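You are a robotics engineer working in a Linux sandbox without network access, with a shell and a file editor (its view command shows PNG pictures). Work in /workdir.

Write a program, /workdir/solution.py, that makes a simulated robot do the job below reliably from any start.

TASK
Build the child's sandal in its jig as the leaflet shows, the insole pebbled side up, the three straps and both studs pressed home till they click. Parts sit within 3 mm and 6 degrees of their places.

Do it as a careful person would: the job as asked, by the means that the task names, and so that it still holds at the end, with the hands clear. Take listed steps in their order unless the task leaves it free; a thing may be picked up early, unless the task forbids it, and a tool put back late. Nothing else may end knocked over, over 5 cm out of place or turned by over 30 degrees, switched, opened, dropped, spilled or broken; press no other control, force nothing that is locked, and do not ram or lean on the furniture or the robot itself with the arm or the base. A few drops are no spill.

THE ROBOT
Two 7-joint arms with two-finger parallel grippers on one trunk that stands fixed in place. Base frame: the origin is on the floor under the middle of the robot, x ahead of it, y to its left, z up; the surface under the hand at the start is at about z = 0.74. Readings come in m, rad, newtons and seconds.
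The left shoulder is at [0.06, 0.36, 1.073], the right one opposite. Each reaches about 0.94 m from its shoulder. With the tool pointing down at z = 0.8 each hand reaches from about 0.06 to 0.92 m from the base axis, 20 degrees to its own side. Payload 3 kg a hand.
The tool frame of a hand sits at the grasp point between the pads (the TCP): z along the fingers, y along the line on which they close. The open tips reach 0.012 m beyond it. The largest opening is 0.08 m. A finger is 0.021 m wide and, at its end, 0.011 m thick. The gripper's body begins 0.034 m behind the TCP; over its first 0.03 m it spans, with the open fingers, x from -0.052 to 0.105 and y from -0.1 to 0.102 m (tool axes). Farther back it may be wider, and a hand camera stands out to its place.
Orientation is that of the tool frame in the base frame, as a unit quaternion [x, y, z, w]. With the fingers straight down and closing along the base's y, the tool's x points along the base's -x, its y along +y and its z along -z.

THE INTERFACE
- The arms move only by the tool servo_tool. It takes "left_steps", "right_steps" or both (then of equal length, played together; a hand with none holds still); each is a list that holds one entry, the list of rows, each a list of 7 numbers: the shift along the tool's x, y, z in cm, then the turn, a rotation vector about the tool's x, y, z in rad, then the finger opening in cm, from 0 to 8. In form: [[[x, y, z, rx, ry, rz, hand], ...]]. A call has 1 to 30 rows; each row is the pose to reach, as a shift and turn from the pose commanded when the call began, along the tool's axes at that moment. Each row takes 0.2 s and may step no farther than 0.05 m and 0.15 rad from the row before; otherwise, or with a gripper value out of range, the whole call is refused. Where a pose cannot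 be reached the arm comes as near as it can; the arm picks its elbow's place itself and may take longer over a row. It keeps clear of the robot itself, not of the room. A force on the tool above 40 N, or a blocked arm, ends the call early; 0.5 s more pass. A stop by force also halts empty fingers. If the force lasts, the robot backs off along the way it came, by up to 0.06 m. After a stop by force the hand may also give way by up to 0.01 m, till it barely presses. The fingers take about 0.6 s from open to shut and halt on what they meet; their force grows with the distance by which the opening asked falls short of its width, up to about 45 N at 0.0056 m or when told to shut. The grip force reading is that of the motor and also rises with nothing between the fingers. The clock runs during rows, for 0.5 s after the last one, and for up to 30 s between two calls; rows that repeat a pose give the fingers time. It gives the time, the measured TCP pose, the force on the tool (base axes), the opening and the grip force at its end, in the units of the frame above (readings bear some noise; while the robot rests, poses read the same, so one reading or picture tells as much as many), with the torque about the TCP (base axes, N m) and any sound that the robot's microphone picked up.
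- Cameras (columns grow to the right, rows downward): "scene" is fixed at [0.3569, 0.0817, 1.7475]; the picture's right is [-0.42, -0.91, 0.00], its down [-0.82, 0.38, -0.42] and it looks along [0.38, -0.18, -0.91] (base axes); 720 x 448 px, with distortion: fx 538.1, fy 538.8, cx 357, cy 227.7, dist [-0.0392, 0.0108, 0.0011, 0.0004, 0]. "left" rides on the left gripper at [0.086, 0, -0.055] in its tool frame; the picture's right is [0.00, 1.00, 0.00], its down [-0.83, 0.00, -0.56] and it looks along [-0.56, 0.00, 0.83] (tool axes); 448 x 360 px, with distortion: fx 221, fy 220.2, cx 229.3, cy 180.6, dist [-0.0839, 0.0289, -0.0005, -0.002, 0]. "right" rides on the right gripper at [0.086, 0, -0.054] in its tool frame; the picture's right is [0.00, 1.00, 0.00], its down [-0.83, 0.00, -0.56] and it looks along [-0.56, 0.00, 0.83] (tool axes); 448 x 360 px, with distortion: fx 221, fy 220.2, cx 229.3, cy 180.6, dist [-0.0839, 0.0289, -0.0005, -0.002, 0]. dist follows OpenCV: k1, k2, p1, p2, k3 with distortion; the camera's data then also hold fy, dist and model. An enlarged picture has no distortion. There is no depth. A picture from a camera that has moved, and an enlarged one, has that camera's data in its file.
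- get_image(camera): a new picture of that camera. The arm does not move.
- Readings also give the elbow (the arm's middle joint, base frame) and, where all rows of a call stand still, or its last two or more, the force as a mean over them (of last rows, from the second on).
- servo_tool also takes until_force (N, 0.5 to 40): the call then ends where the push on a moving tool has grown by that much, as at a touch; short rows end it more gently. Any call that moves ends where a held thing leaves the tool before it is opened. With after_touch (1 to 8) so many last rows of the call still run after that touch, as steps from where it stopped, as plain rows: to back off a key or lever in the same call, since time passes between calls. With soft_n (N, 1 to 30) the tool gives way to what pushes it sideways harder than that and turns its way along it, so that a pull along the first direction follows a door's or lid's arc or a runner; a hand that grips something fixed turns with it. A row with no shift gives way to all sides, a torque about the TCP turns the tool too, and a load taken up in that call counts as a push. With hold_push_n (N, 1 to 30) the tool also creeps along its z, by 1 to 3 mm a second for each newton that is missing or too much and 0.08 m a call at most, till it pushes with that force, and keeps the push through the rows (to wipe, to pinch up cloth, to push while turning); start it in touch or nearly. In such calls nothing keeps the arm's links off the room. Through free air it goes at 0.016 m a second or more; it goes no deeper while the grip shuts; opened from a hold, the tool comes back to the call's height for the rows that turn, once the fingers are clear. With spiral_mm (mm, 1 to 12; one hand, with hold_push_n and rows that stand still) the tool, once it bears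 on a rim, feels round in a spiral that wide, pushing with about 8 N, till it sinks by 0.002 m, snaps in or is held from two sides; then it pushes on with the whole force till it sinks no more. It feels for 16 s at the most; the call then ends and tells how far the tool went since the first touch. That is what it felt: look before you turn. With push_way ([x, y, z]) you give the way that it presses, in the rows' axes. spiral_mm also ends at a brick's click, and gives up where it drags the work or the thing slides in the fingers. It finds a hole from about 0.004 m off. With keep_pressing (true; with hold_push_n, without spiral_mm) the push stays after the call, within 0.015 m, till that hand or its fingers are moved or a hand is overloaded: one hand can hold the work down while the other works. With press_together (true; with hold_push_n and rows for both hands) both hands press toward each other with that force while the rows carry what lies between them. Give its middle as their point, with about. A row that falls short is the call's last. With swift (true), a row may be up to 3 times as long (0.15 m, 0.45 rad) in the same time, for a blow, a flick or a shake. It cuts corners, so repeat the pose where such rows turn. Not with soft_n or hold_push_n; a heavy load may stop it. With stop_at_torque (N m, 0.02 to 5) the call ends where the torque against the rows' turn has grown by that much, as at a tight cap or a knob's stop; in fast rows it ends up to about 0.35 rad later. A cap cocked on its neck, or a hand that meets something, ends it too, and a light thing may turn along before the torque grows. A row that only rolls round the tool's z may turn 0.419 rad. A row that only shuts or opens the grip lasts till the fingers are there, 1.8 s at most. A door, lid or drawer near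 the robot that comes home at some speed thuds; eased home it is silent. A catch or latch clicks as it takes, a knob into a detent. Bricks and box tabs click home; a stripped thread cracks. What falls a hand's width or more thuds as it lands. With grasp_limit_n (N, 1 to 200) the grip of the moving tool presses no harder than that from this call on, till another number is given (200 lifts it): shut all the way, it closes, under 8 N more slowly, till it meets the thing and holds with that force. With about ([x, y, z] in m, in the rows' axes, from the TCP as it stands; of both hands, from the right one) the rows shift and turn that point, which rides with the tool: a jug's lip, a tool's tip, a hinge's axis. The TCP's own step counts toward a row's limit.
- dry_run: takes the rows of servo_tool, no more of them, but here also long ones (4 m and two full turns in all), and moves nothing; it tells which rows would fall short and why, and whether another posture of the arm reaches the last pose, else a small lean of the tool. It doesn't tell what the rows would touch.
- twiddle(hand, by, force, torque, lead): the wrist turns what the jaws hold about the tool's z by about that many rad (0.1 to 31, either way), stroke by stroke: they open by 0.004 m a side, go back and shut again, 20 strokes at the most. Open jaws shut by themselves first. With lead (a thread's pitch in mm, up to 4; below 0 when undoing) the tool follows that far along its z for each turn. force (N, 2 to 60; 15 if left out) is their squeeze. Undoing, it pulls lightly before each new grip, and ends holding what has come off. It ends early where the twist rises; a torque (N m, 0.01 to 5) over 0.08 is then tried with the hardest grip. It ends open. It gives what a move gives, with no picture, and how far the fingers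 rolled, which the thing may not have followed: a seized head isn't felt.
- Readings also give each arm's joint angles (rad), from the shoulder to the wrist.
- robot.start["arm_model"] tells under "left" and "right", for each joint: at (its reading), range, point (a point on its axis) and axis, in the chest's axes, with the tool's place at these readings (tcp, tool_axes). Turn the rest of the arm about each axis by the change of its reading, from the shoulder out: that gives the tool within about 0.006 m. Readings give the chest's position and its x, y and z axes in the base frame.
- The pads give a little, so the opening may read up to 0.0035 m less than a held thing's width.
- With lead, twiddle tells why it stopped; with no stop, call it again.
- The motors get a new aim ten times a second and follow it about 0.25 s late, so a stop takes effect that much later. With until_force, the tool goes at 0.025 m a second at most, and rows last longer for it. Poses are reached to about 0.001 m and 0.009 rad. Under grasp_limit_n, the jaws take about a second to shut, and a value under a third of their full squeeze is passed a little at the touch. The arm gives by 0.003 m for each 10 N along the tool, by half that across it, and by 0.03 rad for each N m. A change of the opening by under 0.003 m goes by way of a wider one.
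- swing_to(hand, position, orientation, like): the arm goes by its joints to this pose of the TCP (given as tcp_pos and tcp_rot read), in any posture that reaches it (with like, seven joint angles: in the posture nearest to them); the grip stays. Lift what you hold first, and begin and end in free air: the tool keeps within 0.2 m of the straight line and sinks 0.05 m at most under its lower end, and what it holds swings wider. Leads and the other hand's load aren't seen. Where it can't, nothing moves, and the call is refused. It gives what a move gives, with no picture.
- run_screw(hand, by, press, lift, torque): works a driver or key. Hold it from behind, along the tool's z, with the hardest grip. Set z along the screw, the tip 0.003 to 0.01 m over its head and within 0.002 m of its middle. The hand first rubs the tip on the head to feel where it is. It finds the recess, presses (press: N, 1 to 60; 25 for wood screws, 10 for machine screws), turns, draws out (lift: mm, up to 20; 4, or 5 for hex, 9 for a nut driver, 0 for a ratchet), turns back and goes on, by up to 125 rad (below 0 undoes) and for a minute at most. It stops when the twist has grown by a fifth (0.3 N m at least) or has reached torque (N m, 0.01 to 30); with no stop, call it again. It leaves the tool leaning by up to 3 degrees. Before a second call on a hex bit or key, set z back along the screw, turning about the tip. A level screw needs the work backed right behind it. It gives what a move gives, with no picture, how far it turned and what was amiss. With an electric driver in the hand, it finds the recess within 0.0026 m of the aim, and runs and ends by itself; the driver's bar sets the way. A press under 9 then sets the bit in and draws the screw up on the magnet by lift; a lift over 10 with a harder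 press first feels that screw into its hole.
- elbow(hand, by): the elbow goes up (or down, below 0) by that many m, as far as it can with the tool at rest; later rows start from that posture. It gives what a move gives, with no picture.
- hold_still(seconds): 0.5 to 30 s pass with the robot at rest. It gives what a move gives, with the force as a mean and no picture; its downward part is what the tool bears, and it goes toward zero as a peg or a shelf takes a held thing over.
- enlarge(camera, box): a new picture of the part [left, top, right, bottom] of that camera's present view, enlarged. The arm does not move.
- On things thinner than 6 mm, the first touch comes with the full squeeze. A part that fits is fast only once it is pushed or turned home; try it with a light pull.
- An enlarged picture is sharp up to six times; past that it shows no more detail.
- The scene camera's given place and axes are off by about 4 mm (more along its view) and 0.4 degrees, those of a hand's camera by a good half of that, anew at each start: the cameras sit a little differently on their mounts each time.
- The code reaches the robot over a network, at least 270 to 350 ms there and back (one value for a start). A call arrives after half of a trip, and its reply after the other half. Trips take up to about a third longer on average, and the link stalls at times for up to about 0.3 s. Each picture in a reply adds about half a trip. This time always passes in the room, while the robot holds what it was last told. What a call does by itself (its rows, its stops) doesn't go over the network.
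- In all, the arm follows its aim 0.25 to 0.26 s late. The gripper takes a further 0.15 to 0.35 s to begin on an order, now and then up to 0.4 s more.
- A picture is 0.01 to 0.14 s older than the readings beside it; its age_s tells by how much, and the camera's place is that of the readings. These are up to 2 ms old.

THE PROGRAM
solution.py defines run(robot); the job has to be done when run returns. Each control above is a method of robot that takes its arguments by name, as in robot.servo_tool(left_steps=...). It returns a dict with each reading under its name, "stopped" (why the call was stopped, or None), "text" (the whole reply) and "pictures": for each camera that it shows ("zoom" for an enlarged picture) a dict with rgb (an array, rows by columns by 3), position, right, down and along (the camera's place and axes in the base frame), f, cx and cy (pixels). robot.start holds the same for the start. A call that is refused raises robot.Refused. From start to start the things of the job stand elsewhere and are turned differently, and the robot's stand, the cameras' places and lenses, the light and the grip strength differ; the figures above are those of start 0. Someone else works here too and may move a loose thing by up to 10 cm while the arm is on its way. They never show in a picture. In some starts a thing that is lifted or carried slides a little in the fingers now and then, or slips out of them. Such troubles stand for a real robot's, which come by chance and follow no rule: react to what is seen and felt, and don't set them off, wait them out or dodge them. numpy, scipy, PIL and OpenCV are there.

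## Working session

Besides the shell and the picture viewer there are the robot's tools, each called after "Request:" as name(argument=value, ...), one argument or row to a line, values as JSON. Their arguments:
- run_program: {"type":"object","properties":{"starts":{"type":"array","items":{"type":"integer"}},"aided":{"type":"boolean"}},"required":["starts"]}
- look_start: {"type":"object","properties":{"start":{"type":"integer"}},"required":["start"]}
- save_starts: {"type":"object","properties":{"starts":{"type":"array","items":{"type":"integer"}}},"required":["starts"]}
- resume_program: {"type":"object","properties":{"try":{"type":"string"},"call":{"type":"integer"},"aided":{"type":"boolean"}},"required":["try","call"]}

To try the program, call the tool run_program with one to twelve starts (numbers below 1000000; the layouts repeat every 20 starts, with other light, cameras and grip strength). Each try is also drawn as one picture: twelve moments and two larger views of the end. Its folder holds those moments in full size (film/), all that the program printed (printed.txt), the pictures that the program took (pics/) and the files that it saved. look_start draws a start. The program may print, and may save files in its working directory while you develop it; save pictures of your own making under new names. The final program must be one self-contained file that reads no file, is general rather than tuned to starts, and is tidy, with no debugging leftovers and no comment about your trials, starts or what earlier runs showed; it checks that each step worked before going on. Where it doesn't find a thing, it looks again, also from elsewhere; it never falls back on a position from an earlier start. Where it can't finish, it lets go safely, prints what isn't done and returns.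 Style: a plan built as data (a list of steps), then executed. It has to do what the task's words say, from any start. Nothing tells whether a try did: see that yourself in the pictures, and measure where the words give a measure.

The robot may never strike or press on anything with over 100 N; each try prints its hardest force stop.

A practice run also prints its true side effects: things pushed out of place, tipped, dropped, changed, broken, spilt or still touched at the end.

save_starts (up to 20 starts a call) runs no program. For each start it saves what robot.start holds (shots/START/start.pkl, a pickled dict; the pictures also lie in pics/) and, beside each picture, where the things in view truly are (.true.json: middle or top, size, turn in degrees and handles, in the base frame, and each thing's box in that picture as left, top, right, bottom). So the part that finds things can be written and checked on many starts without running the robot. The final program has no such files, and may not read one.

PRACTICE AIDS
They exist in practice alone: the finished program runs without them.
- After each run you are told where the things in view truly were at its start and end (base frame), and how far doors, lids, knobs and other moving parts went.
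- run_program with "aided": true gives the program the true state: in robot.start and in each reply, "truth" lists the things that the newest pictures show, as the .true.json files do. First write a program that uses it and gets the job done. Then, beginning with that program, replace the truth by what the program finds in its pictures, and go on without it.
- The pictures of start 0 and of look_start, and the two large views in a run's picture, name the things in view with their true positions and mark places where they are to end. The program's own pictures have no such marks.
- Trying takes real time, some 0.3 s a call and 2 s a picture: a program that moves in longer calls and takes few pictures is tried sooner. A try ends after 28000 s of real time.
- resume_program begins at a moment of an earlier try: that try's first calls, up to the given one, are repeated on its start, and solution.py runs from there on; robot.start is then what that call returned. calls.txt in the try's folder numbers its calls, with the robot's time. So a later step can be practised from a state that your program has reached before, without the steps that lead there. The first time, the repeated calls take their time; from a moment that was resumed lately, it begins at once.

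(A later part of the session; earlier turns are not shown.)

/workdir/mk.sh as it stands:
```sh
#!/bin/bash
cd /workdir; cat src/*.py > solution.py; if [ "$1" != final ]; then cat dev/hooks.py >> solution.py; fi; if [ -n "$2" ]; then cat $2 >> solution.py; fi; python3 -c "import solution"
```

```bash
cd /workdir && cat dev/t3.py && ./mk.sh dev dev/x_side.py && cp solution.py dev/sol.py && cat dev/load.py && cat src/20_shapes.py | sed -n 1,264p
```

```text
from load import *
def world(s):
    T=truth(s);W={}
    for n,k in KINDS.items():
        t=T.get(NAMES.get(n,'sandal leaflet' if n=='leaflet' else n))
        if not t: continue
        m=k.mesh;c=(m.points.min(0)+m.points.max(0))/2
        R=turn(Z,t['yaw']+90)@(turn(Y,-t['tilt']) if n=='heel strap' else np.eye(4))
        W[n]=pose(1000*np.array(t['centre']))@R@pose(-c)
        if not t['tilt'] and n not in('heel strap',):
            z=apply(W[n],m.points)[:,2].min();sup=min((740,748,756,758),key=lambda v:abs(v-z));W[n]=shift(z=sup-z)@W[n]
    return W
def builder(s):
    d=pickle.load(open(f'/workdir/shots/{s}/start.pkl','rb'));B=Builder(types.SimpleNamespace(start=d));B.bench.places=world(s);B.bench.examine=lambda n:None;B.bench.first_seen={n:B.bench.centre(n) for n in LONG_PARTS}
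    return B
SETTLE=[]
def do(B,st):
    out=[];b=B.bench
    for _ in range(5):
        t=time.time()
        try: n,c=B.plan(st)
        except Trouble: out.append('!!FAIL');break
        g=c.grasp;low=apply(g.tool,finger_points(g.width,0))[:,2].min()
        out.append(f"{'' if n==st.part else n+':'}{c.hand.side[0]}w{g.width:.0f} {angle((b.places[n]@g.tool)[:3,2],-Z):.0f}/{angle((c.goal@g.tool)[:3,2],-Z):.0f} z{low:.0f}"+('' if c.final else f' STAGE t{angle(c.goal[:3,2],Z):.0f} g{c.gap} s{g.slack}')+(f' {time.time()-t:.0f}s' if time.time()-t>4 else ''))
        if c.onward:
            o=c.onward;out[-1]=out[-1].replace('STAGE','PASS')+f" at{apply(c.goal,KINDS[n].mesh.centre).round()} -> w{o.grasp.width:.0f} {angle((c.goal@o.grasp.tool)[:3,2],-Z):.0f}/{angle((o.goal@o.grasp.tool)[:3,2],-Z):.0f}";c=o
        b.places[n]=c.goal
        if not c.final and SETTLE: b.places[n]=SETTLE[0](n,c.goal,b.relief(n),np.random.default_rng(0))
        if c.final: break
    else: out.append('!!FAIL loop')
    b.places[st.part]=B.goal(st);B.done[st.part]=st
    return st.part[:5]+' '+','.join(out)
if __name__=='__main__':
  print({n:len(g) for n,g in GRASPS.items()})
  for s in map(int,sys.argv[1:]):
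    B=builder(s);r=[do(B,st) for st in PLAN if isinstance(st,Fitting)]
    print(s,' | '.join(x for x in r if s==2 or ' 0/0' not in x or ',' in x),flush=True)
import glob,sys,pickle,time,types
sys.path.insert(0,'/workdir')
from mont import mont
from tab import truth
src=''.join(open(f).read() for f in sorted(glob.glob('/workdir/src/*.py')))
open('/workdir/dev/sol.py','w').write(src)
from sol import *
NAMES={'jig':'sandal jig','sole':'sandal sole','insole':'sandal insole','cushion':'ball cushion','ring':'heel ring','core':'heel core'}
def toolof(s,h): return pose(1000*np.array(s[h+'_tcp_pos']),Rotation.from_quat(s[h+'_tcp_rot']).as_matrix())
def startviews(s):
    d=pickle.load(open(f'/workdir/shots/{s}/start.pkl','rb'));cams={};vs=[]
    for h in HANDS:
        cams[h]=Camera(d['pictures'][h],toolof(d,h),80);vs.append(View(cams[h],d['pictures'][h],toolof(d,h),80))
    return d,cams,vs
def draw(v,items,sc=1,gamma=.8):
    im=cv2.resize((255*(v.rgb[:,:,::-1]/255.)**gamma).astype(np.uint8),None,fx=sc,fy=sc,interpolation=cv2.INTER_CUBIC)
    for mesh,at in items:
        p=mesh.contours(apply(inv(at),v.eye),max(.3,3*abs(pixel_size(v,apply(at,mesh.centre)))/sc))[0]
        for u in (v.project(apply(at,p))+.5)*sc-.5:
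            if np.abs(u).max()<5000: cv2.circle(im,tuple(np.round(u*8).astype(int).tolist()),5,(0,255,0),-1,cv2.LINE_AA,3)
    return im
def desc(name,at):
    m=KINDS[name].mesh;return f'{np.round(apply(at,m.centre),1)} yaw {np.degrees(np.arctan2(at[1,0],at[0,0])):.1f} tilt {angle(at[:3,2],Z):.1f}'


# ---------------------------------------------------------------- shapes

class Mesh:
    """Solids lofted through loops of points. `solids` have the thing's colour, `trim` may not."""

    def __init__(self, solids, trim=()):
        points, faces, own = [], [], 0
        for number, (loops, endless) in enumerate([*solids, *trim]):
            loops = np.asarray(loops, float)
            corners = loops.reshape(-1, 3)
            tris = self._triangles(*loops.shape[:2], endless)
            if np.linalg.det(corners[tris] - corners.mean(0)).sum() < 0:
                tris = tris[:, ::-1]
            faces.append(tris + sum(map(len, points)))
            points.append(corners)
            own += len(tris) * (number < len(solids))
        self.points, self.faces = np.vstack(points), np.vstack(faces)
        tris = self.points[self.faces]
        normals = np.cross(tris[:, 1] - tris[:, 0], tris[:, 2] - tris[:, 0])
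        self.normals = unit(normals)

        sides = {}
        for number, face in enumerate(self.faces.tolist()):
            for a, b in zip(face, face[1:] + face[:1]):
                sides.setdefault((min(a, b), max(a, b)), []).append(number)
        edges = np.array([(*ends, both[0], both[-1]) for ends, both in sides.items()])
        bend = angle(self.normals[edges[:, 2]], self.normals[edges[:, 3]])
        self.edges, self.sharp = edges[bend > 0.5], bend[bend > 0.5] > 40
        self.own_edge = self.edges[:, 2] < own

        rng = np.random.default_rng(0)
        area = np.linalg.norm(normals[:own], axis=1)
        chosen = rng.choice(own, 2500, p=area / area.sum())
        self.cloud = np.einsum("nk,nkd->nd", rng.dirichlet(np.ones(3), 2500), tris[chosen])
        self.centre = (self.cloud.min(0) + self.cloud.max(0)) / 2
        self.radius = np.linalg.norm(self.cloud - self.centre, axis=1).max()
        self.extent = np.linalg.norm(self.points - self.centre, axis=1).max()

    @staticmethod
    def _triangles(count, size, endless):
        ids = np.arange(count * size).reshape(count, size)
        quads = [(ids[i, j - 1], ids[i, j], ids[(i + 1) % count, j], ids[(i + 1) % count, j - 1])
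                 for i in range(count if endless else count - 1) for j in range(size)]
        for cap in () if endless else (ids[0, ::-1], ids[-1]):
            quads += [(cap[j], cap[j + 1], cap[-j - 2], cap[-j - 1]) for j in range(size // 2 - 1)]
        return np.array([t for a, b, c, d in quads for t in ((a, b, c), (a, c, d))])

    def hides(self, eye, points, slack=0.5):
        """Which points this mesh hides from the eye; all in the mesh's own frame."""
        rays = points - eye
        hidden = np.zeros(len(points), bool)
        near = np.linalg.norm(np.cross(unit(rays), self.centre - eye), axis=1) < self.extent
        if near.any():
            tris = self.points[self.faces] - eye
            basis = np.linalg.inv(tris[np.linalg.det(tris) < -1e-3]).astype(np.float32)
            a, b, c = (rays[near].astype(np.float32) @ basis[:, :, k].T for k in range(3))
            beyond = 1 + slack / np.linalg.norm(rays[near], axis=1, keepdims=True)
            hidden[near] = ((a > 0) & (b > 0) & (c > 0) & (a + b + c > beyond)).any(1)
        return hidden

    def contours(self, eye, spacing):
        """Points on the edges seen from the eye, their directions, and the outward
        direction at those on the outline of the coloured solids (zero at the others)."""
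        start, end = self.points[self.edges[:, 0]], self.points[self.edges[:, 1]]
        normals = self.normals[self.edges[:, 2:]]
        facing = np.einsum("nkd,nd->nk", normals, eye - start) > 0
        outline = facing[:, 0] != facing[:, 1]
        length = np.linalg.norm(end - start, axis=1) * (outline | self.sharp & facing.any(1))
        total = np.cumsum(length)
        marks = np.arange(spacing / 2, total[-1], spacing)
        edge = np.searchsorted(total, marks)
        along = unit(end - start)[edge]
        points = end[edge] - along * (total[edge] - marks)[:, None]
        outward = normals[edge].sum(1) * (outline & self.own_edge)[edge, None]
        seen = ~self.hides(eye, points)
        return points[seen], along[seen], outward[seen]


def circle(radius, count=32):
    a = (np.arange(count) + 0.5) * 2 * np.pi / count
    return radius * np.c_[np.cos(a), np.sin(a)]


def oblong(length, width, corner=0.0):
    signs = np.array([(1, 1), (-1, 1), (-1, -1), (1, -1)])
    centres = signs * (length / 2 - corner, width / 2 - corner)
    if not corner:
        return centres
    a = (np.arange(4)[:, None] + np.linspace(0, 1, 6)) * np.pi / 2
    return (centres[:, None] + corner * np.stack([np.cos(a), np.sin(a)], -1)).reshape(-1, 2)


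def widened(polygon, by):
    along = unit(np.roll(polygon, -1, 0) - polygon)
    normal = np.c_[along[:, 1], -along[:, 0]]
    mitre = normal + np.roll(normal, 1, 0)
    return polygon + by * mitre / np.sum(mitre * normal, 1, keepdims=True)


def stack(levels, endless=False):
    return [np.c_[polygon, np.full(len(polygon), z)] for polygon, z in levels], endless


def prism(polygon, bottom, top):
    return stack([(polygon, bottom), (polygon, top)])


def lathe(profile, endless=False):
    return stack([(circle(r), z) for r, z in profile], endless)


LAST_X = (-101.6, -97.7, -90.7, -81.7, -71.7, -59.8, -45.8, -33.9, -21.9, -10.0, 2.0,
          14.0, 25.9, 37.9, 49.8, 60.8, 71.7, 81.7, 89.7, 95.7, 100.6)
LAST_LEFT = (10.0, 16.4, 22.3, 26.2, 27.9, 28.9, 29.5, 30.5, 31.5, 32.9, 34.4, 36.1, 37.3,
             37.2, 36.9, 34.1, 30.4, 25.1, 19.3, 13.0, 4.3)
LAST_RIGHT = (-9.8, -16.2, -22.1, -26.0, -27.6, -27.9, -26.6, -25.6, -24.2, -25.0, -26.4,
              -30.3, -34.7, -38.2, -38.7, -38.5, -37.3, -34.1, -30.4, -25.5, -18.7)
LAST = np.vstack([(-104.0, 0.1), np.c_[LAST_X, LAST_RIGHT], (104.0, -7.5),
                  np.c_[LAST_X, LAST_LEFT][::-1]])
BED, RIM, INSERT, TAB, PLATE, BOARD = 16.0, 22.0, 8.0, 12.0, 12.0, 8.0
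POCKET_FLOOR = 7.7
POCKETS = {"ring": (-69.0, 0.1), "shank": (-16.0, 4.0), "cushion": (46.0, -1.0)}
SOCKETS = {"heel strap": (-60.0, 0.6), "instep strap": (14.0, 1.8), "toe strap": (54.1, -0.8)}
HALF_SPAN = {"heel strap": 31.0, "instep strap": 37.6, "toe strap": 40.25}
POST_FOOT = {"instep strap": 49.3, "toe strap": 33.5}
BAND_WIDTH = {"instep strap": 24.0, "toe strap": 21.0}


def fence(corners, profile):
    """A wall along some corners of the sole's outline; the profile is (outward, height)."""
    return np.stack([np.c_[widened(LAST, out)[corners], np.full(len(corners), z)]
                     for out, z in profile], 1), False


def sole_mesh():
    rim = ((0, BED), (0, RIM), (-1.6, RIM), (-3, BED))
    solids = [prism(LAST, 0, BED), fence(range(-7, 8), rim), fence(range(11, 34), rim)]
    socket = ((21.6, 10.4, 0), (21.6, 10.4, RIM), (18.5, 7.3, RIM), (15.5, 4.3, RIM - 2.5),
              (15.5, 4.3, 0))
    for (name, (x, y)), side in itertools.product(SOCKETS.items(), (1, -1)):
        at = (x, y + side * HALF_SPAN[name])
        solids.append(stack([(oblong(a, b) + at, z) for a, b, z in socket], endless=True))
    mouths = {"ring": circle(16.45), "shank": oblong(57.8, 17.7, 4.5),
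              "cushion": oblong(31.8, 47.8, 9.5)}
    return Mesh(solids, [prism(mouths[n] + POCKETS[n], BED - 0.1, BED) for n in POCKETS])


def jig_mesh():
    guide = ((10.15, 0), (10.15, 10), (3, 10), (0.6, 6), (0.6, 0))
    return Mesh([prism(widened(LAST, 0.45), -0.1, 0)],
                [prism(oblong(248.8, 138.8), -PLATE, -0.1),
                 fence(range(-4, 5), guide), fence(range(17, 28), guide)])


def tabs(name):
    steps = ((13, 1.8, -TAB), (15, 3.8, 1 - TAB), (15, 3.8, 0))
    return [stack([(oblong(a, b) + (0, side * HALF_SPAN[name]), z) for a, b, z in steps])
            for side in (1, -1)]


def band(line, thickness):
    """The two faces of a band that follows a line in a plane."""
    along = unit(np.gradient(line, axis=0))
    out = np.c_[along[:, 1], -along[:, 0]] * thickness / 2
    return line + out, line - out


def arch_mesh(name, upright, rise, flatness):
    a, half, foot = np.linspace(0, np.pi, 21), HALF_SPAN[name], POST_FOOT[name]
    arc = np.c_[half * np.sign(np.cos(a)) * np.abs(np.cos(a)) ** flatness,
                upright + rise * np.abs(np.sin(a)) ** flatness]
    outer, inner = band(np.vstack([(half, 0), arc, (-half, 0)]), 3.4)
    w = BAND_WIDTH[name] / 2
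    loops = [[(w, *o), (-w, *o), (-w, *i), (w, *i)] for o, i in zip(outer, inner)]
    post = lathe([(2.9, foot), (2.9, foot + 6.2), (2.1, foot + 7)])
    return Mesh([(loops, False), *tabs(name), prism(circle(7.9, 16), foot - 3, foot)], [post])


def heel_mesh():
    a, half = np.linspace(0, np.pi, 19), HALF_SPAN["heel strap"]
    outer, inner = band(np.c_[-10.2 - 36.5 * np.sin(a), half * np.cos(a)], 3.8)
    loops = [[(*o, z), (*o, z - 16.1), (*i, z - 16.1), (*i, z)]
             for o, i, z in zip(outer, inner, 36.4 + 10.3 * np.sin(a))]
    legs = [prism(oblong(20.4, 3.8) + (0, y), 0, 36.4) for y in (half, -half)]
    return Mesh([(loops, False), *legs, *tabs("heel strap")])


def stud_mesh(r):
    return Mesh([lathe([(0.1, 7.5), (3.2, 7.5), (3.2, 1.2), (4.4, 0), (r, 0), (r, 8.6),
                        (0.85 * r, 10.4), (0.55 * r, 12.2), (0.1, 13)])])


def strap_board_mesh():
    holders = [prism(oblong(28, 20) + (x, 50 + side * HALF_SPAN[name]), 0, 14)
               for name, x in (("heel strap", -60), ("instep strap", 30), ("toe strap", 112))
               for side in (1, -1)]
    pegs = [prism(circle(r, 8) + (118, y), 0, h) for y in (-36, -93) for r, h in ((7, 8), (3, 15))]
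    stands = [prism(oblong(a, b) + at, 0, h) for a, b, at, h in (
        (5, 14, (-105, 50), 44), (24, 24, (-105, -90), 7.5), (11, 11, (-115, -30), 7.5),
        (48, 9, (-25, -90), 7.5), (22, 38, (52, -85), 7.5))]
    return Mesh([prism(oblong(300, 250), -BOARD, 0)], holders + pegs + stands)


def sole_board_mesh():
    rails = [prism(oblong(10, 220) + (x, 0), 0, 10) for x in (-57, 54)]
    return Mesh([prism(oblong(260, 250), -BOARD, 0)], rails)


def leaflet_mesh():
    return Mesh([stack([(oblong(193 - 190 * t, 420) + (96.5 + 39 * t, 0), 265 * t)
                        for t in np.linspace(0, 1, 25)])])


def clutter_mesh():
    """Stands for whatever lies on the tables on either side, as seen from the jig."""
    return Mesh([prism(oblong(700, 400) + (0, y), 0, 45 - PLATE) for y in (-710, 710)])


def finger_mesh(opening):
    levels = ((9, 0, 14.3, 12), (9, 0, 14.3, -6), (9, 7, 15, -6.1), (11, 16, 25.5, -23),
              (11, 11, 25.5, -34))
    return Mesh([stack([(oblong(2 * w, b - a) + (0, side * (opening + a + b) / 2), z)
                        for w, a, b, z in levels]) for side in (1, -1)])


@dataclass
class Kind:
    """What a thing looks like. `turns` is its symmetry about its z: 1, 2, or 0 if round.
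    `flips` says it is the same upside down; `flat` that it only ever lies flat; `swing` is how
    far it may be turned from facing the robot."""
    mesh: Mesh
    colour: str
    turns: int = 1
    flips: bool = False
    flat: bool = False
    swing: int = 180

    def twins(self, step=15):
        """All the poses, in the thing's own frame, that look alike."""
        spins = [turn(Z, a) for a in range(0, 360, 360 // self.turns if self.turns else step)]
        flip = shift(z=INSERT) @ turn(X, 180)
        return np.array(spins + [s @ flip for s in spins if self.flips])


KINDS = {
    "jig": Kind(jig_mesh(), "yellow", flat=True),
    "strap board": Kind(strap_board_mesh(), "wood", flat=True),
    "sole board": Kind(sole_board_mesh(), "wood", turns=2, flat=True),
    "leaflet": Kind(leaflet_mesh(), "paper", flat=True, swing=30),
    "sole": Kind(sole_mesh(), "black"),
    "insole": Kind(Mesh([prism(widened(LAST, -3.85), 0, 6.8)]), "blue"),
    "cushion": Kind(Mesh([prism(oblong(30, 46, 8.8), 0, INSERT)]), "green", turns=2, flips=True),
    "shank": Kind(Mesh([prism(oblong(56, 16, 4), 0, INSERT)]), "steel", turns=2, flips=True),
    "ring": Kind(Mesh([lathe([(15.55, 0), (15.55, INSERT), (10.2, INSERT), (9.25, INSERT - 1),
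                              (9.25, 0)], endless=True)]), "orange", turns=0, flips=True),
    "core": Kind(Mesh([prism(circle(8.5), 0, INSERT)]), "purple", turns=0, flips=True),
    "toe strap": Kind(arch_mesh("toe strap", 14.1, 16.3, 1.09), "grey", turns=2),
    "instep strap": Kind(arch_mesh("instep strap", 12.0, 34.0, 1.0), "teal", turns=2),
    "heel strap": Kind(heel_mesh(), "red"),
    "pink stud": Kind(stud_mesh(9.5), "pink", turns=0),
    "yellow stud": Kind(stud_mesh(11.0), "yellow", turns=0),
}
```

Request:
run_program(
  starts=[2,9,12,16,4,15],
  aided=true,
)

```text
start 2: the program ran to its end; ended at 1158 s after 537 calls; force stops 0; side effects: none; picture: runs/025_start2/film.png
truly, at the start (base frame, m): sandal jig middle [0.665, 0.015, 0.751], turned -90.0 degrees; sandal sole middle [0.702, 0.18, 0.769], turned -86.0 degrees; heel ring middle [0.56, -0.295, 0.76], turned -90.0 degrees; heel core middle [0.55, -0.235, 0.76], turned -90.0 degrees; shank middle [0.64, -0.295, 0.76], turned -90.0 degrees; ball cushion middle [0.717, -0.29, 0.76], turned -90.0 degrees; sandal insole middle [0.693, 0.304, 0.762], turned -86.0 degrees; toe strap middle [0.492, -0.248, 0.766], turned -93.0 degrees; instep strap middle [0.629, -0.388, 0.774], turned -15.0 degrees; heel strap middle [0.586, -0.155, 0.779], turned -90.0 degrees; pink stud middle [0.707, -0.228, 0.754], turned -151.0 degrees; yellow stud middle [0.788, -0.362, 0.746], turned 105.0 degrees; strap board middle [0.665, -0.205, 0.766], turned -90.0 degrees; sole board middle [0.698, 0.24, 0.749], turned -86.0 degrees; yellow duster middle [0.651, -0.574, 0.754]
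truly, at the end (base frame, m): sandal jig middle [0.665, 0.015, 0.751], turned -90.0 degrees; sandal sole middle [0.665, 0.015, 0.763], turned -90.0 degrees; heel ring middle [0.56, -0.294, 0.76], turned -90.0 degrees; heel core middle [0.55, -0.234, 0.76], turned -90.0 degrees; shank middle [0.64, -0.292, 0.76], turned -91.0 degrees; ball cushion middle [0.717, -0.29, 0.76], turned -90.0 degrees; sandal insole middle [0.693, 0.305, 0.762], turned -86.0 degrees; toe strap middle [0.592, -0.113, 0.758], turned 116.0 degrees; instep strap middle [0.679, 0.017, 0.796], turned 90.0 degrees; heel strap middle [0.586, 0.016, 0.791], turned -90.0 degrees; pink stud middle [0.707, -0.228, 0.754], turned -151.0 degrees; yellow stud middle [0.788, -0.362, 0.746], turned 105.0 degrees; yellow-banded insole pair middle [0.544, 0.62, 0.749], turned -177.0 degrees; yellow duster middle [0.651, -0.574, 0.754]; green-banded insole pair middle [0.638, 0.62, 0.749], turned 178.0 degrees; orange-banded insole pair middle [0.732, 0.62, 0.749], turned -178.0 degrees
toe strap: the fingers did not close on the toe strap; looking again.
toe strap: the toe strap is nowhere in sight; looking again.
toe strap: the toe strap is nowhere in sight; looking again.
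done: ['sole', 'instep strap', 'heel strap']

start 9: the program ran to its end; ended at 710 s after 366 calls; force stops 0; side effects: none; picture: runs/025_start9/film.png
truly, at the start (base frame, m): sandal jig middle [0.715, -0.085, 0.751], turned -90.0 degrees; sandal sole middle [0.741, 0.098, 0.769], turned -95.0 degrees; heel ring middle [0.61, -0.395, 0.76], turned -90.0 degrees; heel core middle [0.6, -0.335, 0.76], turned -90.0 degrees; shank middle [0.69, -0.395, 0.76], turned -90.0 degrees; ball cushion middle [0.767, -0.39, 0.76], turned -90.0 degrees; sandal insole middle [0.675, 0.209, 0.762], turned -86.0 degrees; toe strap middle [0.722, -0.199, 0.774], turned 17.0 degrees; instep strap middle [0.744, -0.279, 0.782], turned -139.0 degrees; heel strap middle [0.614, -0.215, 0.766], turned 95.0 degrees; pink stud middle [0.634, -0.459, 0.746], turned -151.0 degrees; yellow stud middle [0.809, -0.32, 0.754], turned -5.0 degrees; strap board middle [0.715, -0.305, 0.766], turned -90.0 degrees; sole board middle [0.679, 0.145, 0.749], turned -86.0 degrees; yellow duster middle [0.701, -0.674, 0.754]
truly, at the end (base frame, m): sandal jig middle [0.715, -0.085, 0.751], turned -90.0 degrees; sandal sole middle [0.714, -0.085, 0.763], turned -90.0 degrees; heel ring middle [0.61, -0.395, 0.76], turned -90.0 degrees; heel core middle [0.6, -0.335, 0.76], turned -90.0 degrees; shank middle [0.69, -0.395, 0.76], turned -90.0 degrees; ball cushion middle [0.767, -0.39, 0.76], turned -90.0 degrees; sandal insole middle [0.675, 0.209, 0.762], turned -86.0 degrees; toe strap middle [0.768, -0.085, 0.788], turned -90.0 degrees; instep strap middle [0.728, -0.083, 0.796], turned -90.0 degrees; heel strap middle [0.635, -0.084, 0.791], turned -89.0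 degrees; pink stud middle [0.634, -0.459, 0.746], turned -151.0 degrees; yellow stud middle [0.809, -0.32, 0.754], turned -5.0 degrees; yellow-banded insole pair middle [0.594, 0.52, 0.749], turned -177.0 degrees; green-banded insole pair middle [0.688, 0.52, 0.749], turned 178.0 degrees; yellow duster middle [0.701, -0.674, 0.754]
truly, parts that move: sample box right inner wall turns from 90 (shut) to 0 (open) degrees: 0 at the start, 0 to 0 on the way, 0 at the end
done: ['sole', 'toe strap', 'instep strap', 'heel strap']

start 12: the program ran to its end; ended at 579 s after 309 calls; force stops 0; side effects: none; picture: runs/025_start12/film.png
truly, at the start (base frame, m): sandal jig middle [0.615, -0.035, 0.751], turned -90.0 degrees; sandal sole middle [0.654, 0.123, 0.769], turned -92.0 degrees; heel ring middle [0.506, -0.342, 0.76], turned -90.0 degrees; heel core middle [0.496, -0.282, 0.76], turned -90.0 degrees; shank middle [0.586, -0.342, 0.76], turned -90.0 degrees; ball cushion middle [0.663, -0.338, 0.76], turned -90.0 degrees; sandal insole middle [0.657, 0.248, 0.762], turned -92.0 degrees; toe strap middle [0.651, -0.225, 0.774], turned -66.0 degrees; instep strap middle [0.733, -0.419, 0.774], turned -176.0 degrees; heel strap middle [0.502, -0.426, 0.752], turned 112.0 degrees; pink stud middle [0.58, -0.216, 0.754], turned 101.0 degrees; yellow stud middle [0.767, -0.323, 0.752], turned -175.0 degrees; strap board middle [0.611, -0.252, 0.766], turned -90.0 degrees; yellow duster middle [0.601, -0.624, 0.754]; sole board middle [0.655, 0.184, 0.749], turned -92.0 degrees; green buffing cloth middle [0.765, -0.632, 0.762]
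truly, at the end (base frame, m): sandal jig middle [0.615, -0.035, 0.751], turned -90.0 degrees; sandal sole middle [0.614, -0.036, 0.763], turned -90.0 degrees; heel ring middle [0.506, -0.342, 0.76], turned -90.0 degrees; heel core middle [0.496, -0.282, 0.76], turned -90.0 degrees; shank middle [0.586, -0.342, 0.76], turned -90.0 degrees; ball cushion middle [0.663, -0.337, 0.76], turned -90.0 degrees; sandal insole middle [0.657, 0.248, 0.762], turned -92.0 degrees; toe strap middle [0.668, -0.036, 0.788], turned -90.0 degrees; instep strap middle [0.628, -0.034, 0.796], turned -90.0 degrees; heel strap middle [0.535, -0.034, 0.791], turned -90.0 degrees; pink stud middle [0.581, -0.22, 0.754], turned 95.0 degrees; yellow stud middle [0.767, -0.323, 0.752], turned -175.0 degrees; yellow-banded insole pair middle [0.494, 0.57, 0.749], turned -177.0 degrees; green-banded insole pair middle [0.588, 0.57, 0.749], turned 178.0 degrees; yellow duster middle [0.601, -0.624, 0.754]; sample box right inner wall middle [0.589, 0.753, 0.741], turned to 0.0 degrees (shut 90.0, open 0.0)
truly, parts that move: sample box right inner wall turns from 90 (shut) to 0 (open) degrees: 0 at the start, 0 to 0 on the way, 0 at the end
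done: ['sole', 'toe strap', 'instep strap', 'heel strap']

start 16: the program ran to its end; ended at 618 s after 325 calls; force stops 0; side effects: none; picture: runs/025_start16/film.png
truly, at the start (base frame, m): sandal jig middle [0.715, 0.065, 0.751], turned -90.0 degrees; sandal sole middle [0.721, 0.234, 0.769], turned -88.0 degrees; heel ring middle [0.61, -0.245, 0.76], turned -90.0 degrees; heel core middle [0.6, -0.185, 0.76], turned -90.0 degrees; shank middle [0.69, -0.245, 0.76], turned -90.0 degrees; ball cushion middle [0.767, -0.24, 0.76], turned -90.0 degrees; sandal insole middle [0.715, 0.359, 0.762], turned -88.0 degrees; toe strap middle [0.587, -0.101, 0.774], turned 119.0 degrees; instep strap middle [0.742, -0.054, 0.782], turned -150.0 degrees; heel strap middle [0.67, -0.187, 0.76], turned -72.0 degrees; pink stud middle [0.9, -0.226, 0.746], turned 134.0 degrees; yellow stud middle [0.86, -0.302, 0.746], turned -137.0 degrees; sole board middle [0.718, 0.295, 0.749], turned -88.0 degrees; strap board middle [0.715, -0.155, 0.766], turned -90.0 degrees; yellow duster middle [0.701, -0.524, 0.754]; yellow-banded insole pair middle [0.594, 0.67, 0.749], turned -177.0 degrees
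truly, at the end (base frame, m): sandal jig middle [0.715, 0.065, 0.751], turned -90.0 degrees; sandal sole middle [0.714, 0.064, 0.763], turned -90.0 degrees; heel ring middle [0.61, -0.245, 0.76], turned -90.0 degrees; heel core middle [0.6, -0.185, 0.76], turned -90.0 degrees; shank middle [0.69, -0.245, 0.76], turned -90.0 degrees; ball cushion middle [0.767, -0.24, 0.76], turned -90.0 degrees; sandal insole middle [0.715, 0.359, 0.762], turned -88.0 degrees; toe strap middle [0.768, 0.064, 0.788], turned -90.0 degrees; instep strap middle [0.728, 0.066, 0.796], turned 90.0 degrees; heel strap middle [0.635, 0.066, 0.791], turned -90.0 degrees; pink stud middle [0.9, -0.226, 0.746], turned 134.0 degrees; yellow stud middle [0.86, -0.302, 0.746], turned -137.0 degrees; yellow-banded insole pair middle [0.594, 0.67, 0.749], turned -177.0 degrees; yellow duster middle [0.701, -0.524, 0.754]; green-banded insole pair middle [0.688, 0.67, 0.749], turned 178.0 degrees
done: ['sole', 'toe strap', 'instep strap', 'heel strap']

start 4: the program ran to its end; ended at 899 s after 464 calls; force stops 0; side effects: sa strap heel on the floor; picture: runs/025_start4/film.png
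truly, at the start (base frame, m): sandal jig middle [0.665, 0.015, 0.751], turned -90.0 degrees; sandal sole middle [0.685, 0.179, 0.769], turned -91.0 degrees; heel ring middle [0.56, -0.295, 0.76], turned -90.0 degrees; heel core middle [0.55, -0.235, 0.76], turned -90.0 degrees; shank middle [0.64, -0.295, 0.76], turned -90.0 degrees; ball cushion middle [0.717, -0.29, 0.76], turned -90.0 degrees; sandal insole middle [0.688, 0.304, 0.762], turned -91.0 degrees; toe strap middle [0.922, -0.291, 0.766], turned 156.0 degrees; instep strap middle [0.689, -0.221, 0.782], turned 28.0 degrees; heel strap middle [0.581, -0.132, 0.778], turned -46.0 degrees; pink stud middle [0.521, -0.38, 0.746], turned 104.0 degrees; yellow stud middle [0.648, -0.349, 0.746], turned 119.0 degrees; strap board middle [0.665, -0.205, 0.766], turned -90.0 degrees; sole board middle [0.686, 0.239, 0.749], turned -91.0 degrees
truly, at the end (base frame, m): sandal jig middle [0.665, 0.015, 0.751], turned -90.0 degrees; sandal sole middle [0.665, 0.015, 0.763], turned -90.0 degrees; heel ring middle [0.56, -0.295, 0.76], turned -90.0 degrees; heel core middle [0.55, -0.235, 0.76], turned -90.0 degrees; shank middle [0.64, -0.295, 0.76], turned -90.0 degrees; sandal insole middle [0.688, 0.304, 0.762], turned -91.0 degrees; toe strap middle [0.719, 0.015, 0.788], turned 90.0 degrees; instep strap middle [0.679, 0.017, 0.796], turned -90.0 degrees; heel strap middle [0.229, 1.689, 0.012], turned 71.0 degrees; pink stud middle [0.521, -0.38, 0.746], turned 104.0 degrees; yellow stud middle [0.648, -0.349, 0.746], turned 119.0 degrees; yellow-banded insole pair middle [0.544, 0.62, 0.749], turned -177.0 degrees; green-banded insole pair middle [0.638, 0.62, 0.749], turned 178.0 degrees; yellow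 duster middle [0.651, -0.574, 0.754]; orange-banded insole pair middle [0.732, 0.62, 0.749], turned -178.0 degrees; sample box right inner wall middle [0.639, 0.803, 0.741], turned to 0.0 degrees (shut 90.0, open 0.0)
truly, parts that move: sample box right inner wall turns from 90 (shut) to 0 (open) degrees: 0 at the start, 0 to 0 on the way, 0 at the end
heel strap: the heel strap is nowhere in sight; looking again.
heel strap: the heel strap is nowhere in sight; looking again.
done: ['sole', 'toe strap', 'instep strap']

start 15: the program ran to its end; ended at 1031 s after 507 calls; force stops 0; side effects: none; picture: runs/025_start15/film.png
truly, at the start (base frame, m): sandal jig middle [0.665, 0.015, 0.751], turned -90.0 degrees; sandal sole middle [0.645, 0.182, 0.769], turned -86.0 degrees; heel ring middle [0.574, -0.287, 0.76], turned -91.0 degrees; heel core middle [0.565, -0.227, 0.76], turned -91.0 degrees; shank middle [0.654, -0.288, 0.76], turned -91.0 degrees; ball cushion middle [0.731, -0.284, 0.76], turned -91.0 degrees; sandal insole middle [0.635, 0.307, 0.762], turned -86.0 degrees; toe strap middle [0.852, -0.223, 0.77], turned -177.0 degrees; instep strap middle [0.596, -0.378, 0.774], turned 140.0 degrees; heel strap middle [0.874, -0.293, 0.752], turned -119.0 degrees; pink stud middle [0.714, -0.223, 0.754], turned 35.0 degrees; yellow stud middle [0.641, -0.138, 0.754], turned 84.0 degrees; sole board middle [0.64, 0.243, 0.749], turned -86.0 degrees; strap board middle [0.68, -0.198, 0.766], turned -91.0 degrees
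truly, at the end (base frame, m): sandal jig middle [0.665, 0.015, 0.751], turned -90.0 degrees; sandal sole middle [0.665, 0.014, 0.763], turned -90.0 degrees; heel ring middle [0.578, -0.285, 0.76], turned -92.0 degrees; heel core middle [0.57, -0.224, 0.76], turned -92.0 degrees; shank middle [0.658, -0.287, 0.76], turned -92.0 degrees; ball cushion middle [0.735, -0.286, 0.76], turned -92.0 degrees; sandal insole middle [0.635, 0.307, 0.762], turned -86.0 degrees; toe strap middle [0.719, 0.014, 0.788], turned -90.0 degrees; instep strap middle [0.679, 0.017, 0.796], turned 90.0 degrees; heel strap middle [0.586, 0.015, 0.791], turned -90.0 degrees; pink stud middle [0.719, -0.224, 0.754], turned 33.0 degrees; yellow stud middle [0.649, -0.137, 0.754], turned 82.0 degrees; yellow-banded insole pair middle [0.544, 0.62, 0.749], turned -177.0 degrees; yellow duster middle [0.651, -0.574, 0.754]; green-banded insole pair middle [0.638, 0.62, 0.749], turned 178.0 degrees; orange-banded insole pair middle [0.732, 0.62, 0.749], turned -178.0 degrees
toe strap: the toe strap is nowhere in sight; looking again.
toe strap: the fingers met something by the toe strap; looking again.
heel strap: the fingers met something by the heel strap; looking again.
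done: ['sole', 'toe strap', 'instep strap', 'heel strap']
```

```bash
cd /workdir; for s in 2 9 12 16 4 15; do echo "== $s"; grep -E "TOPPLED|plan (toe|inst|heel)|both|PRINT|GAVE|STOP|REFUSED|DONE|topple|Trace|Error" runs/025_start$s/dev.txt | cut -c1-170; done
```

```text
== 2
[89 160s] DONE sole
[93 167s] plan toe strap left final w21.0 tilt 0/0 0.30
[108 201s] TOPPLED toe strap -59.49 [613.7,-131.2,856.]
[117 215s] plan toe strap left stage (539.9,425.2,751.2) y68.0 t89.6 gap4.0 slack5 w40.0 tilt 15/15 2.49
[124 234s] PRINT toe strap: the fingers did not close on the toe strap; looking again.
[216 464s] PRINT toe strap: the toe strap is nowhere in sight; looking again.
[298 662s] PRINT toe strap: the toe strap is nowhere in sight; looking again.
[370 828s] PRINT toe strap: the toe strap is nowhere in sight; looking again.
[370 828s] GAVE UP toe strap dev abort
[375 840s] plan instep strap right final w24.0 tilt 0/0 0.28
[387 866s] TOPPLED instep strap 51.11 [630.7,-352.7,843.2]
[407 908s] plan instep strap right PASS (595.1,0.0,850.0) y19.4 t92.4 gap4.0 slack0.0 w3.6 tilt 48/83 3.11
[422 941s] both [0.8579648552543673, 0.7802380963571679] (np.float64(1.0876648941080065), np.float64(0.5222454030293907))
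[430 956s] both [0.8178725159566462, 0.7673148266762357] (np.float64(0.5764675193719234), np.float64(0.2410830735462213))
[459 1005s] DONE instep strap
[463 1012s] plan heel strap left final w65.8 tilt 1/0 0.09
[475 1038s] TOPPLED heel strap 68.64 [587.6,-87.4,819.4]
[483 1051s] plan heel strap right PASS (595.1,-0.0,910.0) y65.0 t80.0 gap4.0 slack0.0 w65.8 tilt 21/80 3.74
[500 1092s] both [0.7491506484874615, 0.5773144309553063] (np.float64(0.7085891447300814), np.float64(0.31575185393114863))
[508 1107s] both [0.8458984623346019, 0.4517573420992971] (np.float64(0.42297912107129654), np.float64(0.19302124463174622))
[536 1153s] DONE heel strap
== 9
[116 228s] DONE sole
[121 239s] plan toe strap right final w21.0 tilt 6/6 0.25
[133 261s] TOPPLED toe strap -42.55 [733.4,-157.,842.5]
[157 319s] plan instep strap right stage (713.1,-504.4,770.7) y-48.7 t0.0 gap4.0 slack0.0 w24.0 tilt 0/0 15.43
[185 368s] plan toe strap right PASS (645.4,0.0,850.0) y83.2 t66.0 gap4.0 slack0.0 w3.6 tilt 24/51 2.92
[201 399s] both [0.7828054865519315, 0.7247312351396015] (np.float64(0.3490446841276857), np.float64(0.5464762724832731))
[209 413s] both [0.7784602284288931, 0.6753594797240465] (np.float64(0.7515521473372532), np.float64(2.195108908374748))
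[236 460s] DONE toe strap
[240 468s] plan instep strap right final w24.0 tilt 0/0 0.39
[252 489s] TOPPLED instep strap 40.26 [710.1,-442.5,834.]
[260 500s] plan instep strap right final w24.0 tilt 6/0 0.28
[293 554s] DONE instep strap
[297 562s] plan heel strap right final w3.8 tilt 12/20 0.08
[309 593s] TOPPLED heel strap 48.19 [650.6,-127.6,852.9]
[331 645s] plan heel strap right final w65.8 tilt 18/10 0.09
[365 706s] DONE heel strap
== 12
[89 159s] DONE sole
[94 169s] plan toe strap right final w21.0 tilt 0/0 0.28
[105 195s] TOPPLED toe strap -51.68 [665.7,-168.6,844.]
[113 208s] plan toe strap right PASS (545.2,0.0,850.0) y53.3 t50.7 gap4.0 slack0.0 w3.6 tilt 10/51 3.07
[122 230s] REFUSED swing_to it found no way there; nothing moved
[130 244s] both [0.7743627470689523, 0.7448315854077106] (np.float64(0.48684955769939875), np.float64(0.7857597732172146))
[138 258s] both [0.6996390420802655, 0.6168197619549566] (np.float64(0.5776820554934381), np.float64(0.6102404930069842))
[162 298s] DONE toe strap
[168 310s] plan instep strap right final w24.0 tilt 0/0 0.36
[180 334s] TOPPLED instep strap -54.48 [707.4,-305.2,848.8]
[188 347s] plan instep strap right PASS (545.2,0.0,850.0) y73.2 t48.4 gap4.0 slack0.0 w3.6 tilt 12/46 2.88
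[203 381s] both [0.7183373499876827, 0.6436396927253759] (np.float64(1.2979230793174334), np.float64(1.9573222956675762))
[211 395s] both [0.7140272315969074, 0.666230614369909] (np.float64(1.5525430148972799), np.float64(0.2999748673157496))
[236 436s] DONE instep strap
[242 448s] plan heel strap right final w65.8 tilt 25/20 0.10
[254 476s] TOPPLED heel strap 50.59 [551.1,-230.5,819.]
[262 490s] plan heel strap right PASS (545.2,0.0,850.0) y73.8 t36.6 gap4.0 slack0.0 w16.1 tilt 10/55 3.03
[277 524s] both [0.5675432767055564, 0.805136963399913] (np.float64(2.1027894202241675), np.float64(1.1938940078649003))
[285 538s] both [0.5925838360742363, 0.8208813041368034] (np.float64(0.6689002007780638), np.float64(0.3546467729533228))
[308 574s] DONE heel strap
== 16
[90 164s] DONE sole
[94 171s] plan toe strap left final w21.0 tilt 0/0 0.21
[106 200s] TOPPLED toe strap 47.55 [635.9,-62.,836.7]
[114 212s] plan toe strap right PASS (645.1,0.0,850.0) y54.2 t64.8 gap4.0 slack0.0 w3.6 tilt 28/59 3.34
[125 239s] REFUSED swing_to it found no way there; nothing moved
[133 256s] both [0.7201866307427172, 0.5844032814570409] (np.float64(0.5743163924629023), np.float64(1.1633606725802044))
[141 270s] both [0.801655645026164, 0.5835675598628116] (np.float64(0.6242298198846462), np.float64(0.6981798116520558))
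[169 316s] DONE toe strap
[173 325s] plan instep strap right final w24.0 tilt 10/10 0.28
[186 353s] TOPPLED instep strap 50.25 [727.1,-15.5,857.3]
[194 365s] plan instep strap right PASS (645.1,0.0,910.0) y-25.0 t90.0 gap4.0 slack0.0 w3.6 tilt 35/90 3.39
[210 406s] both [0.7035645584114224, 0.8101531490783843] (np.float64(0.7523269237484674), np.float64(0.6381435864266017))
[218 420s] both [0.6733076805282832, 0.7529294557922601] (np.float64(0.4707153783662686), np.float64(0.26140442589107044))
[221 426s] REFUSED swing_to it found no way there; nothing moved
[247 467s] DONE instep strap
[253 480s] plan heel strap left final w65.8 tilt 25/20 0.09
[263 500s] REFUSED swing_to it found no way there; nothing moved
[268 512s] TOPPLED heel strap 45.07 [650.6,-62.8,835.4]
[276 524s] plan heel strap left PASS (645.1,-0.0,850.0) y-95.6 t62.0 gap4.0 slack0.0 w3.8 tilt 2/62 3.40
[290 556s] both [0.7997850916822417, 0.7567838365620794] (np.float64(0.9600161675832224), np.float64(0.6696815004105756))
[298 570s] both [0.73658048173474, 0.7617192205877181] (np.float64(0.7747639832184511), np.float64(0.4819293919050882))
[324 613s] DONE heel strap
== 4
[129 220s] DONE sole
[134 231s] plan toe strap right final w21.0 tilt 32/32 1.89
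[146 259s] TOPPLED toe strap 52.26 [866.3,-201.5,865.]
[153 271s] plan toe strap right PASS (595.2,0.0,850.0) y3.5 t87.9 gap4.0 slack0.0 w3.6 tilt 47/79 2.63
[174 315s] both [0.8211709449828343, 0.7357346499904635] (np.float64(2.340299739646258), np.float64(0.829274301150102))
[182 329s] both [0.6587789421155825, 0.7254067778254516] (np.float64(0.7912928062759763), np.float64(0.2052379262773733))
[211 378s] DONE toe strap
[217 390s] plan instep strap right final w24.0 tilt 0/0 0.34
[232 421s] TOPPLED instep strap -45.15 [675.5,-136.4,833.5]
[245 448s] plan heel strap left stage (542.4,445.0,769.3) y44.0 t0.0 gap4.0 slack0.0 w65.8 tilt 2/0 9.01
[274 506s] plan instep strap left PASS (595.2,0.0,850.0) y85.0 t45.2 gap4.0 slack0.0 w3.6 tilt 1/45 2.51
[288 535s] both [0.7398835079417142, 0.7729597097952339] (np.float64(1.2187886534179715), np.float64(0.61196419761957))
[296 548s] both [0.5546792235940062, 0.7270019044241195] (np.float64(0.8360723303847706), np.float64(0.6604441361443596))
[321 588s] DONE instep strap
[327 599s] plan heel strap left final w65.8 tilt 35/10 0.09
[339 630s] TOPPLED heel strap 63.75 [538.7,331.6,875.5]
[391 743s] PRINT heel strap: the heel strap is nowhere in sight; looking again.
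[427 821s] PRINT heel strap: the heel strap is nowhere in sight; looking again.
[463 896s] PRINT heel strap: the heel strap is nowhere in sight; looking again.
[463 896s] GAVE UP heel strap dev abort
== 15
[90 161s] DONE sole
[95 172s] plan toe strap right final w21.0 tilt 14/20 0.39
[104 189s] REFUSED swing_to it found no way there; nothing moved
[109 202s] TOPPLED toe strap 41.35 [746.3,-72.8,833.1]
[216 450s] PRINT toe strap: the toe strap is nowhere in sight; looking again.
[229 481s] plan toe strap right stage (741.0,-394.5,757.4) y119.0 t66.0 gap4.0 slack0.0 w3.6 tilt 5/5 6.07
[234 498s] PRINT toe strap: the fingers met something by the toe strap; looking again.
[244 517s] plan toe strap right stage (741.0,-394.5,757.5) y-14.2 t66.3 gap4.0 slack0.0 w3.6 tilt 5/5 6.57
[276 582s] plan toe strap right PASS (595.5,-0.0,850.0) y93.2 t46.7 gap4.0 slack0.0 w3.6 tilt 21/65 2.27
[291 621s] both [0.7013113362078959, 0.592183410402202] (np.float64(0.27375499748021587), np.float64(2.9515609655360926))
[299 635s] both [0.7079954680072226, 0.457998246288023] (np.float64(0.6995425688177094), np.float64(3.088534105893604))
[326 679s] DONE toe strap
[332 691s] plan instep strap right final w24.0 tilt 0/0 0.29
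[344 716s] TOPPLED instep strap 47.01 [612.5,-296.9,836.4]
[364 759s] plan instep strap right PASS (595.5,0.0,850.0) y-81.9 t51.2 gap4.0 slack0.0 w3.6 tilt 1/46 3.29
[379 790s] both [0.7543229188165184, 0.7800392006929437] (np.float64(1.4989828216568593), np.float64(0.7454410995000234))
[387 804s] both [0.7102996580023495, 0.7530050810292989] (np.float64(0.6437172392460025), np.float64(0.728096686929035))
[414 848s] DONE instep strap
[420 863s] plan heel strap right final w65.8 tilt 25/20 0.09
[429 881s] REFUSED swing_to it found no way there; nothing moved
[434 893s] TOPPLED heel strap 47.25 [827.7,-243.3,819.3]
[442 907s] plan heel strap right PASS (595.5,-0.0,850.0) y60.0 t45.2 gap4.0 slack0.0 w3.8 tilt 0/45 2.86
[447 922s] PRINT heel strap: the fingers met something by the heel strap; looking again.
[457 941s] plan heel strap right PASS (595.5,0.0,850.0) y121.8 t40.5 gap4.0 slack0.0 w16.1 tilt 30/50 2.74
[472 971s] both [0.7808175840174955, 0.8598277838069043] (np.float64(1.2921381329353763), np.float64(1.9753667565248496))
[480 985s] both [0.6683721238797641, 0.8029974775926042] (np.float64(0.19347429046873288), np.float64(0.5814338580691142))
[506 1027s] DONE heel strap
```

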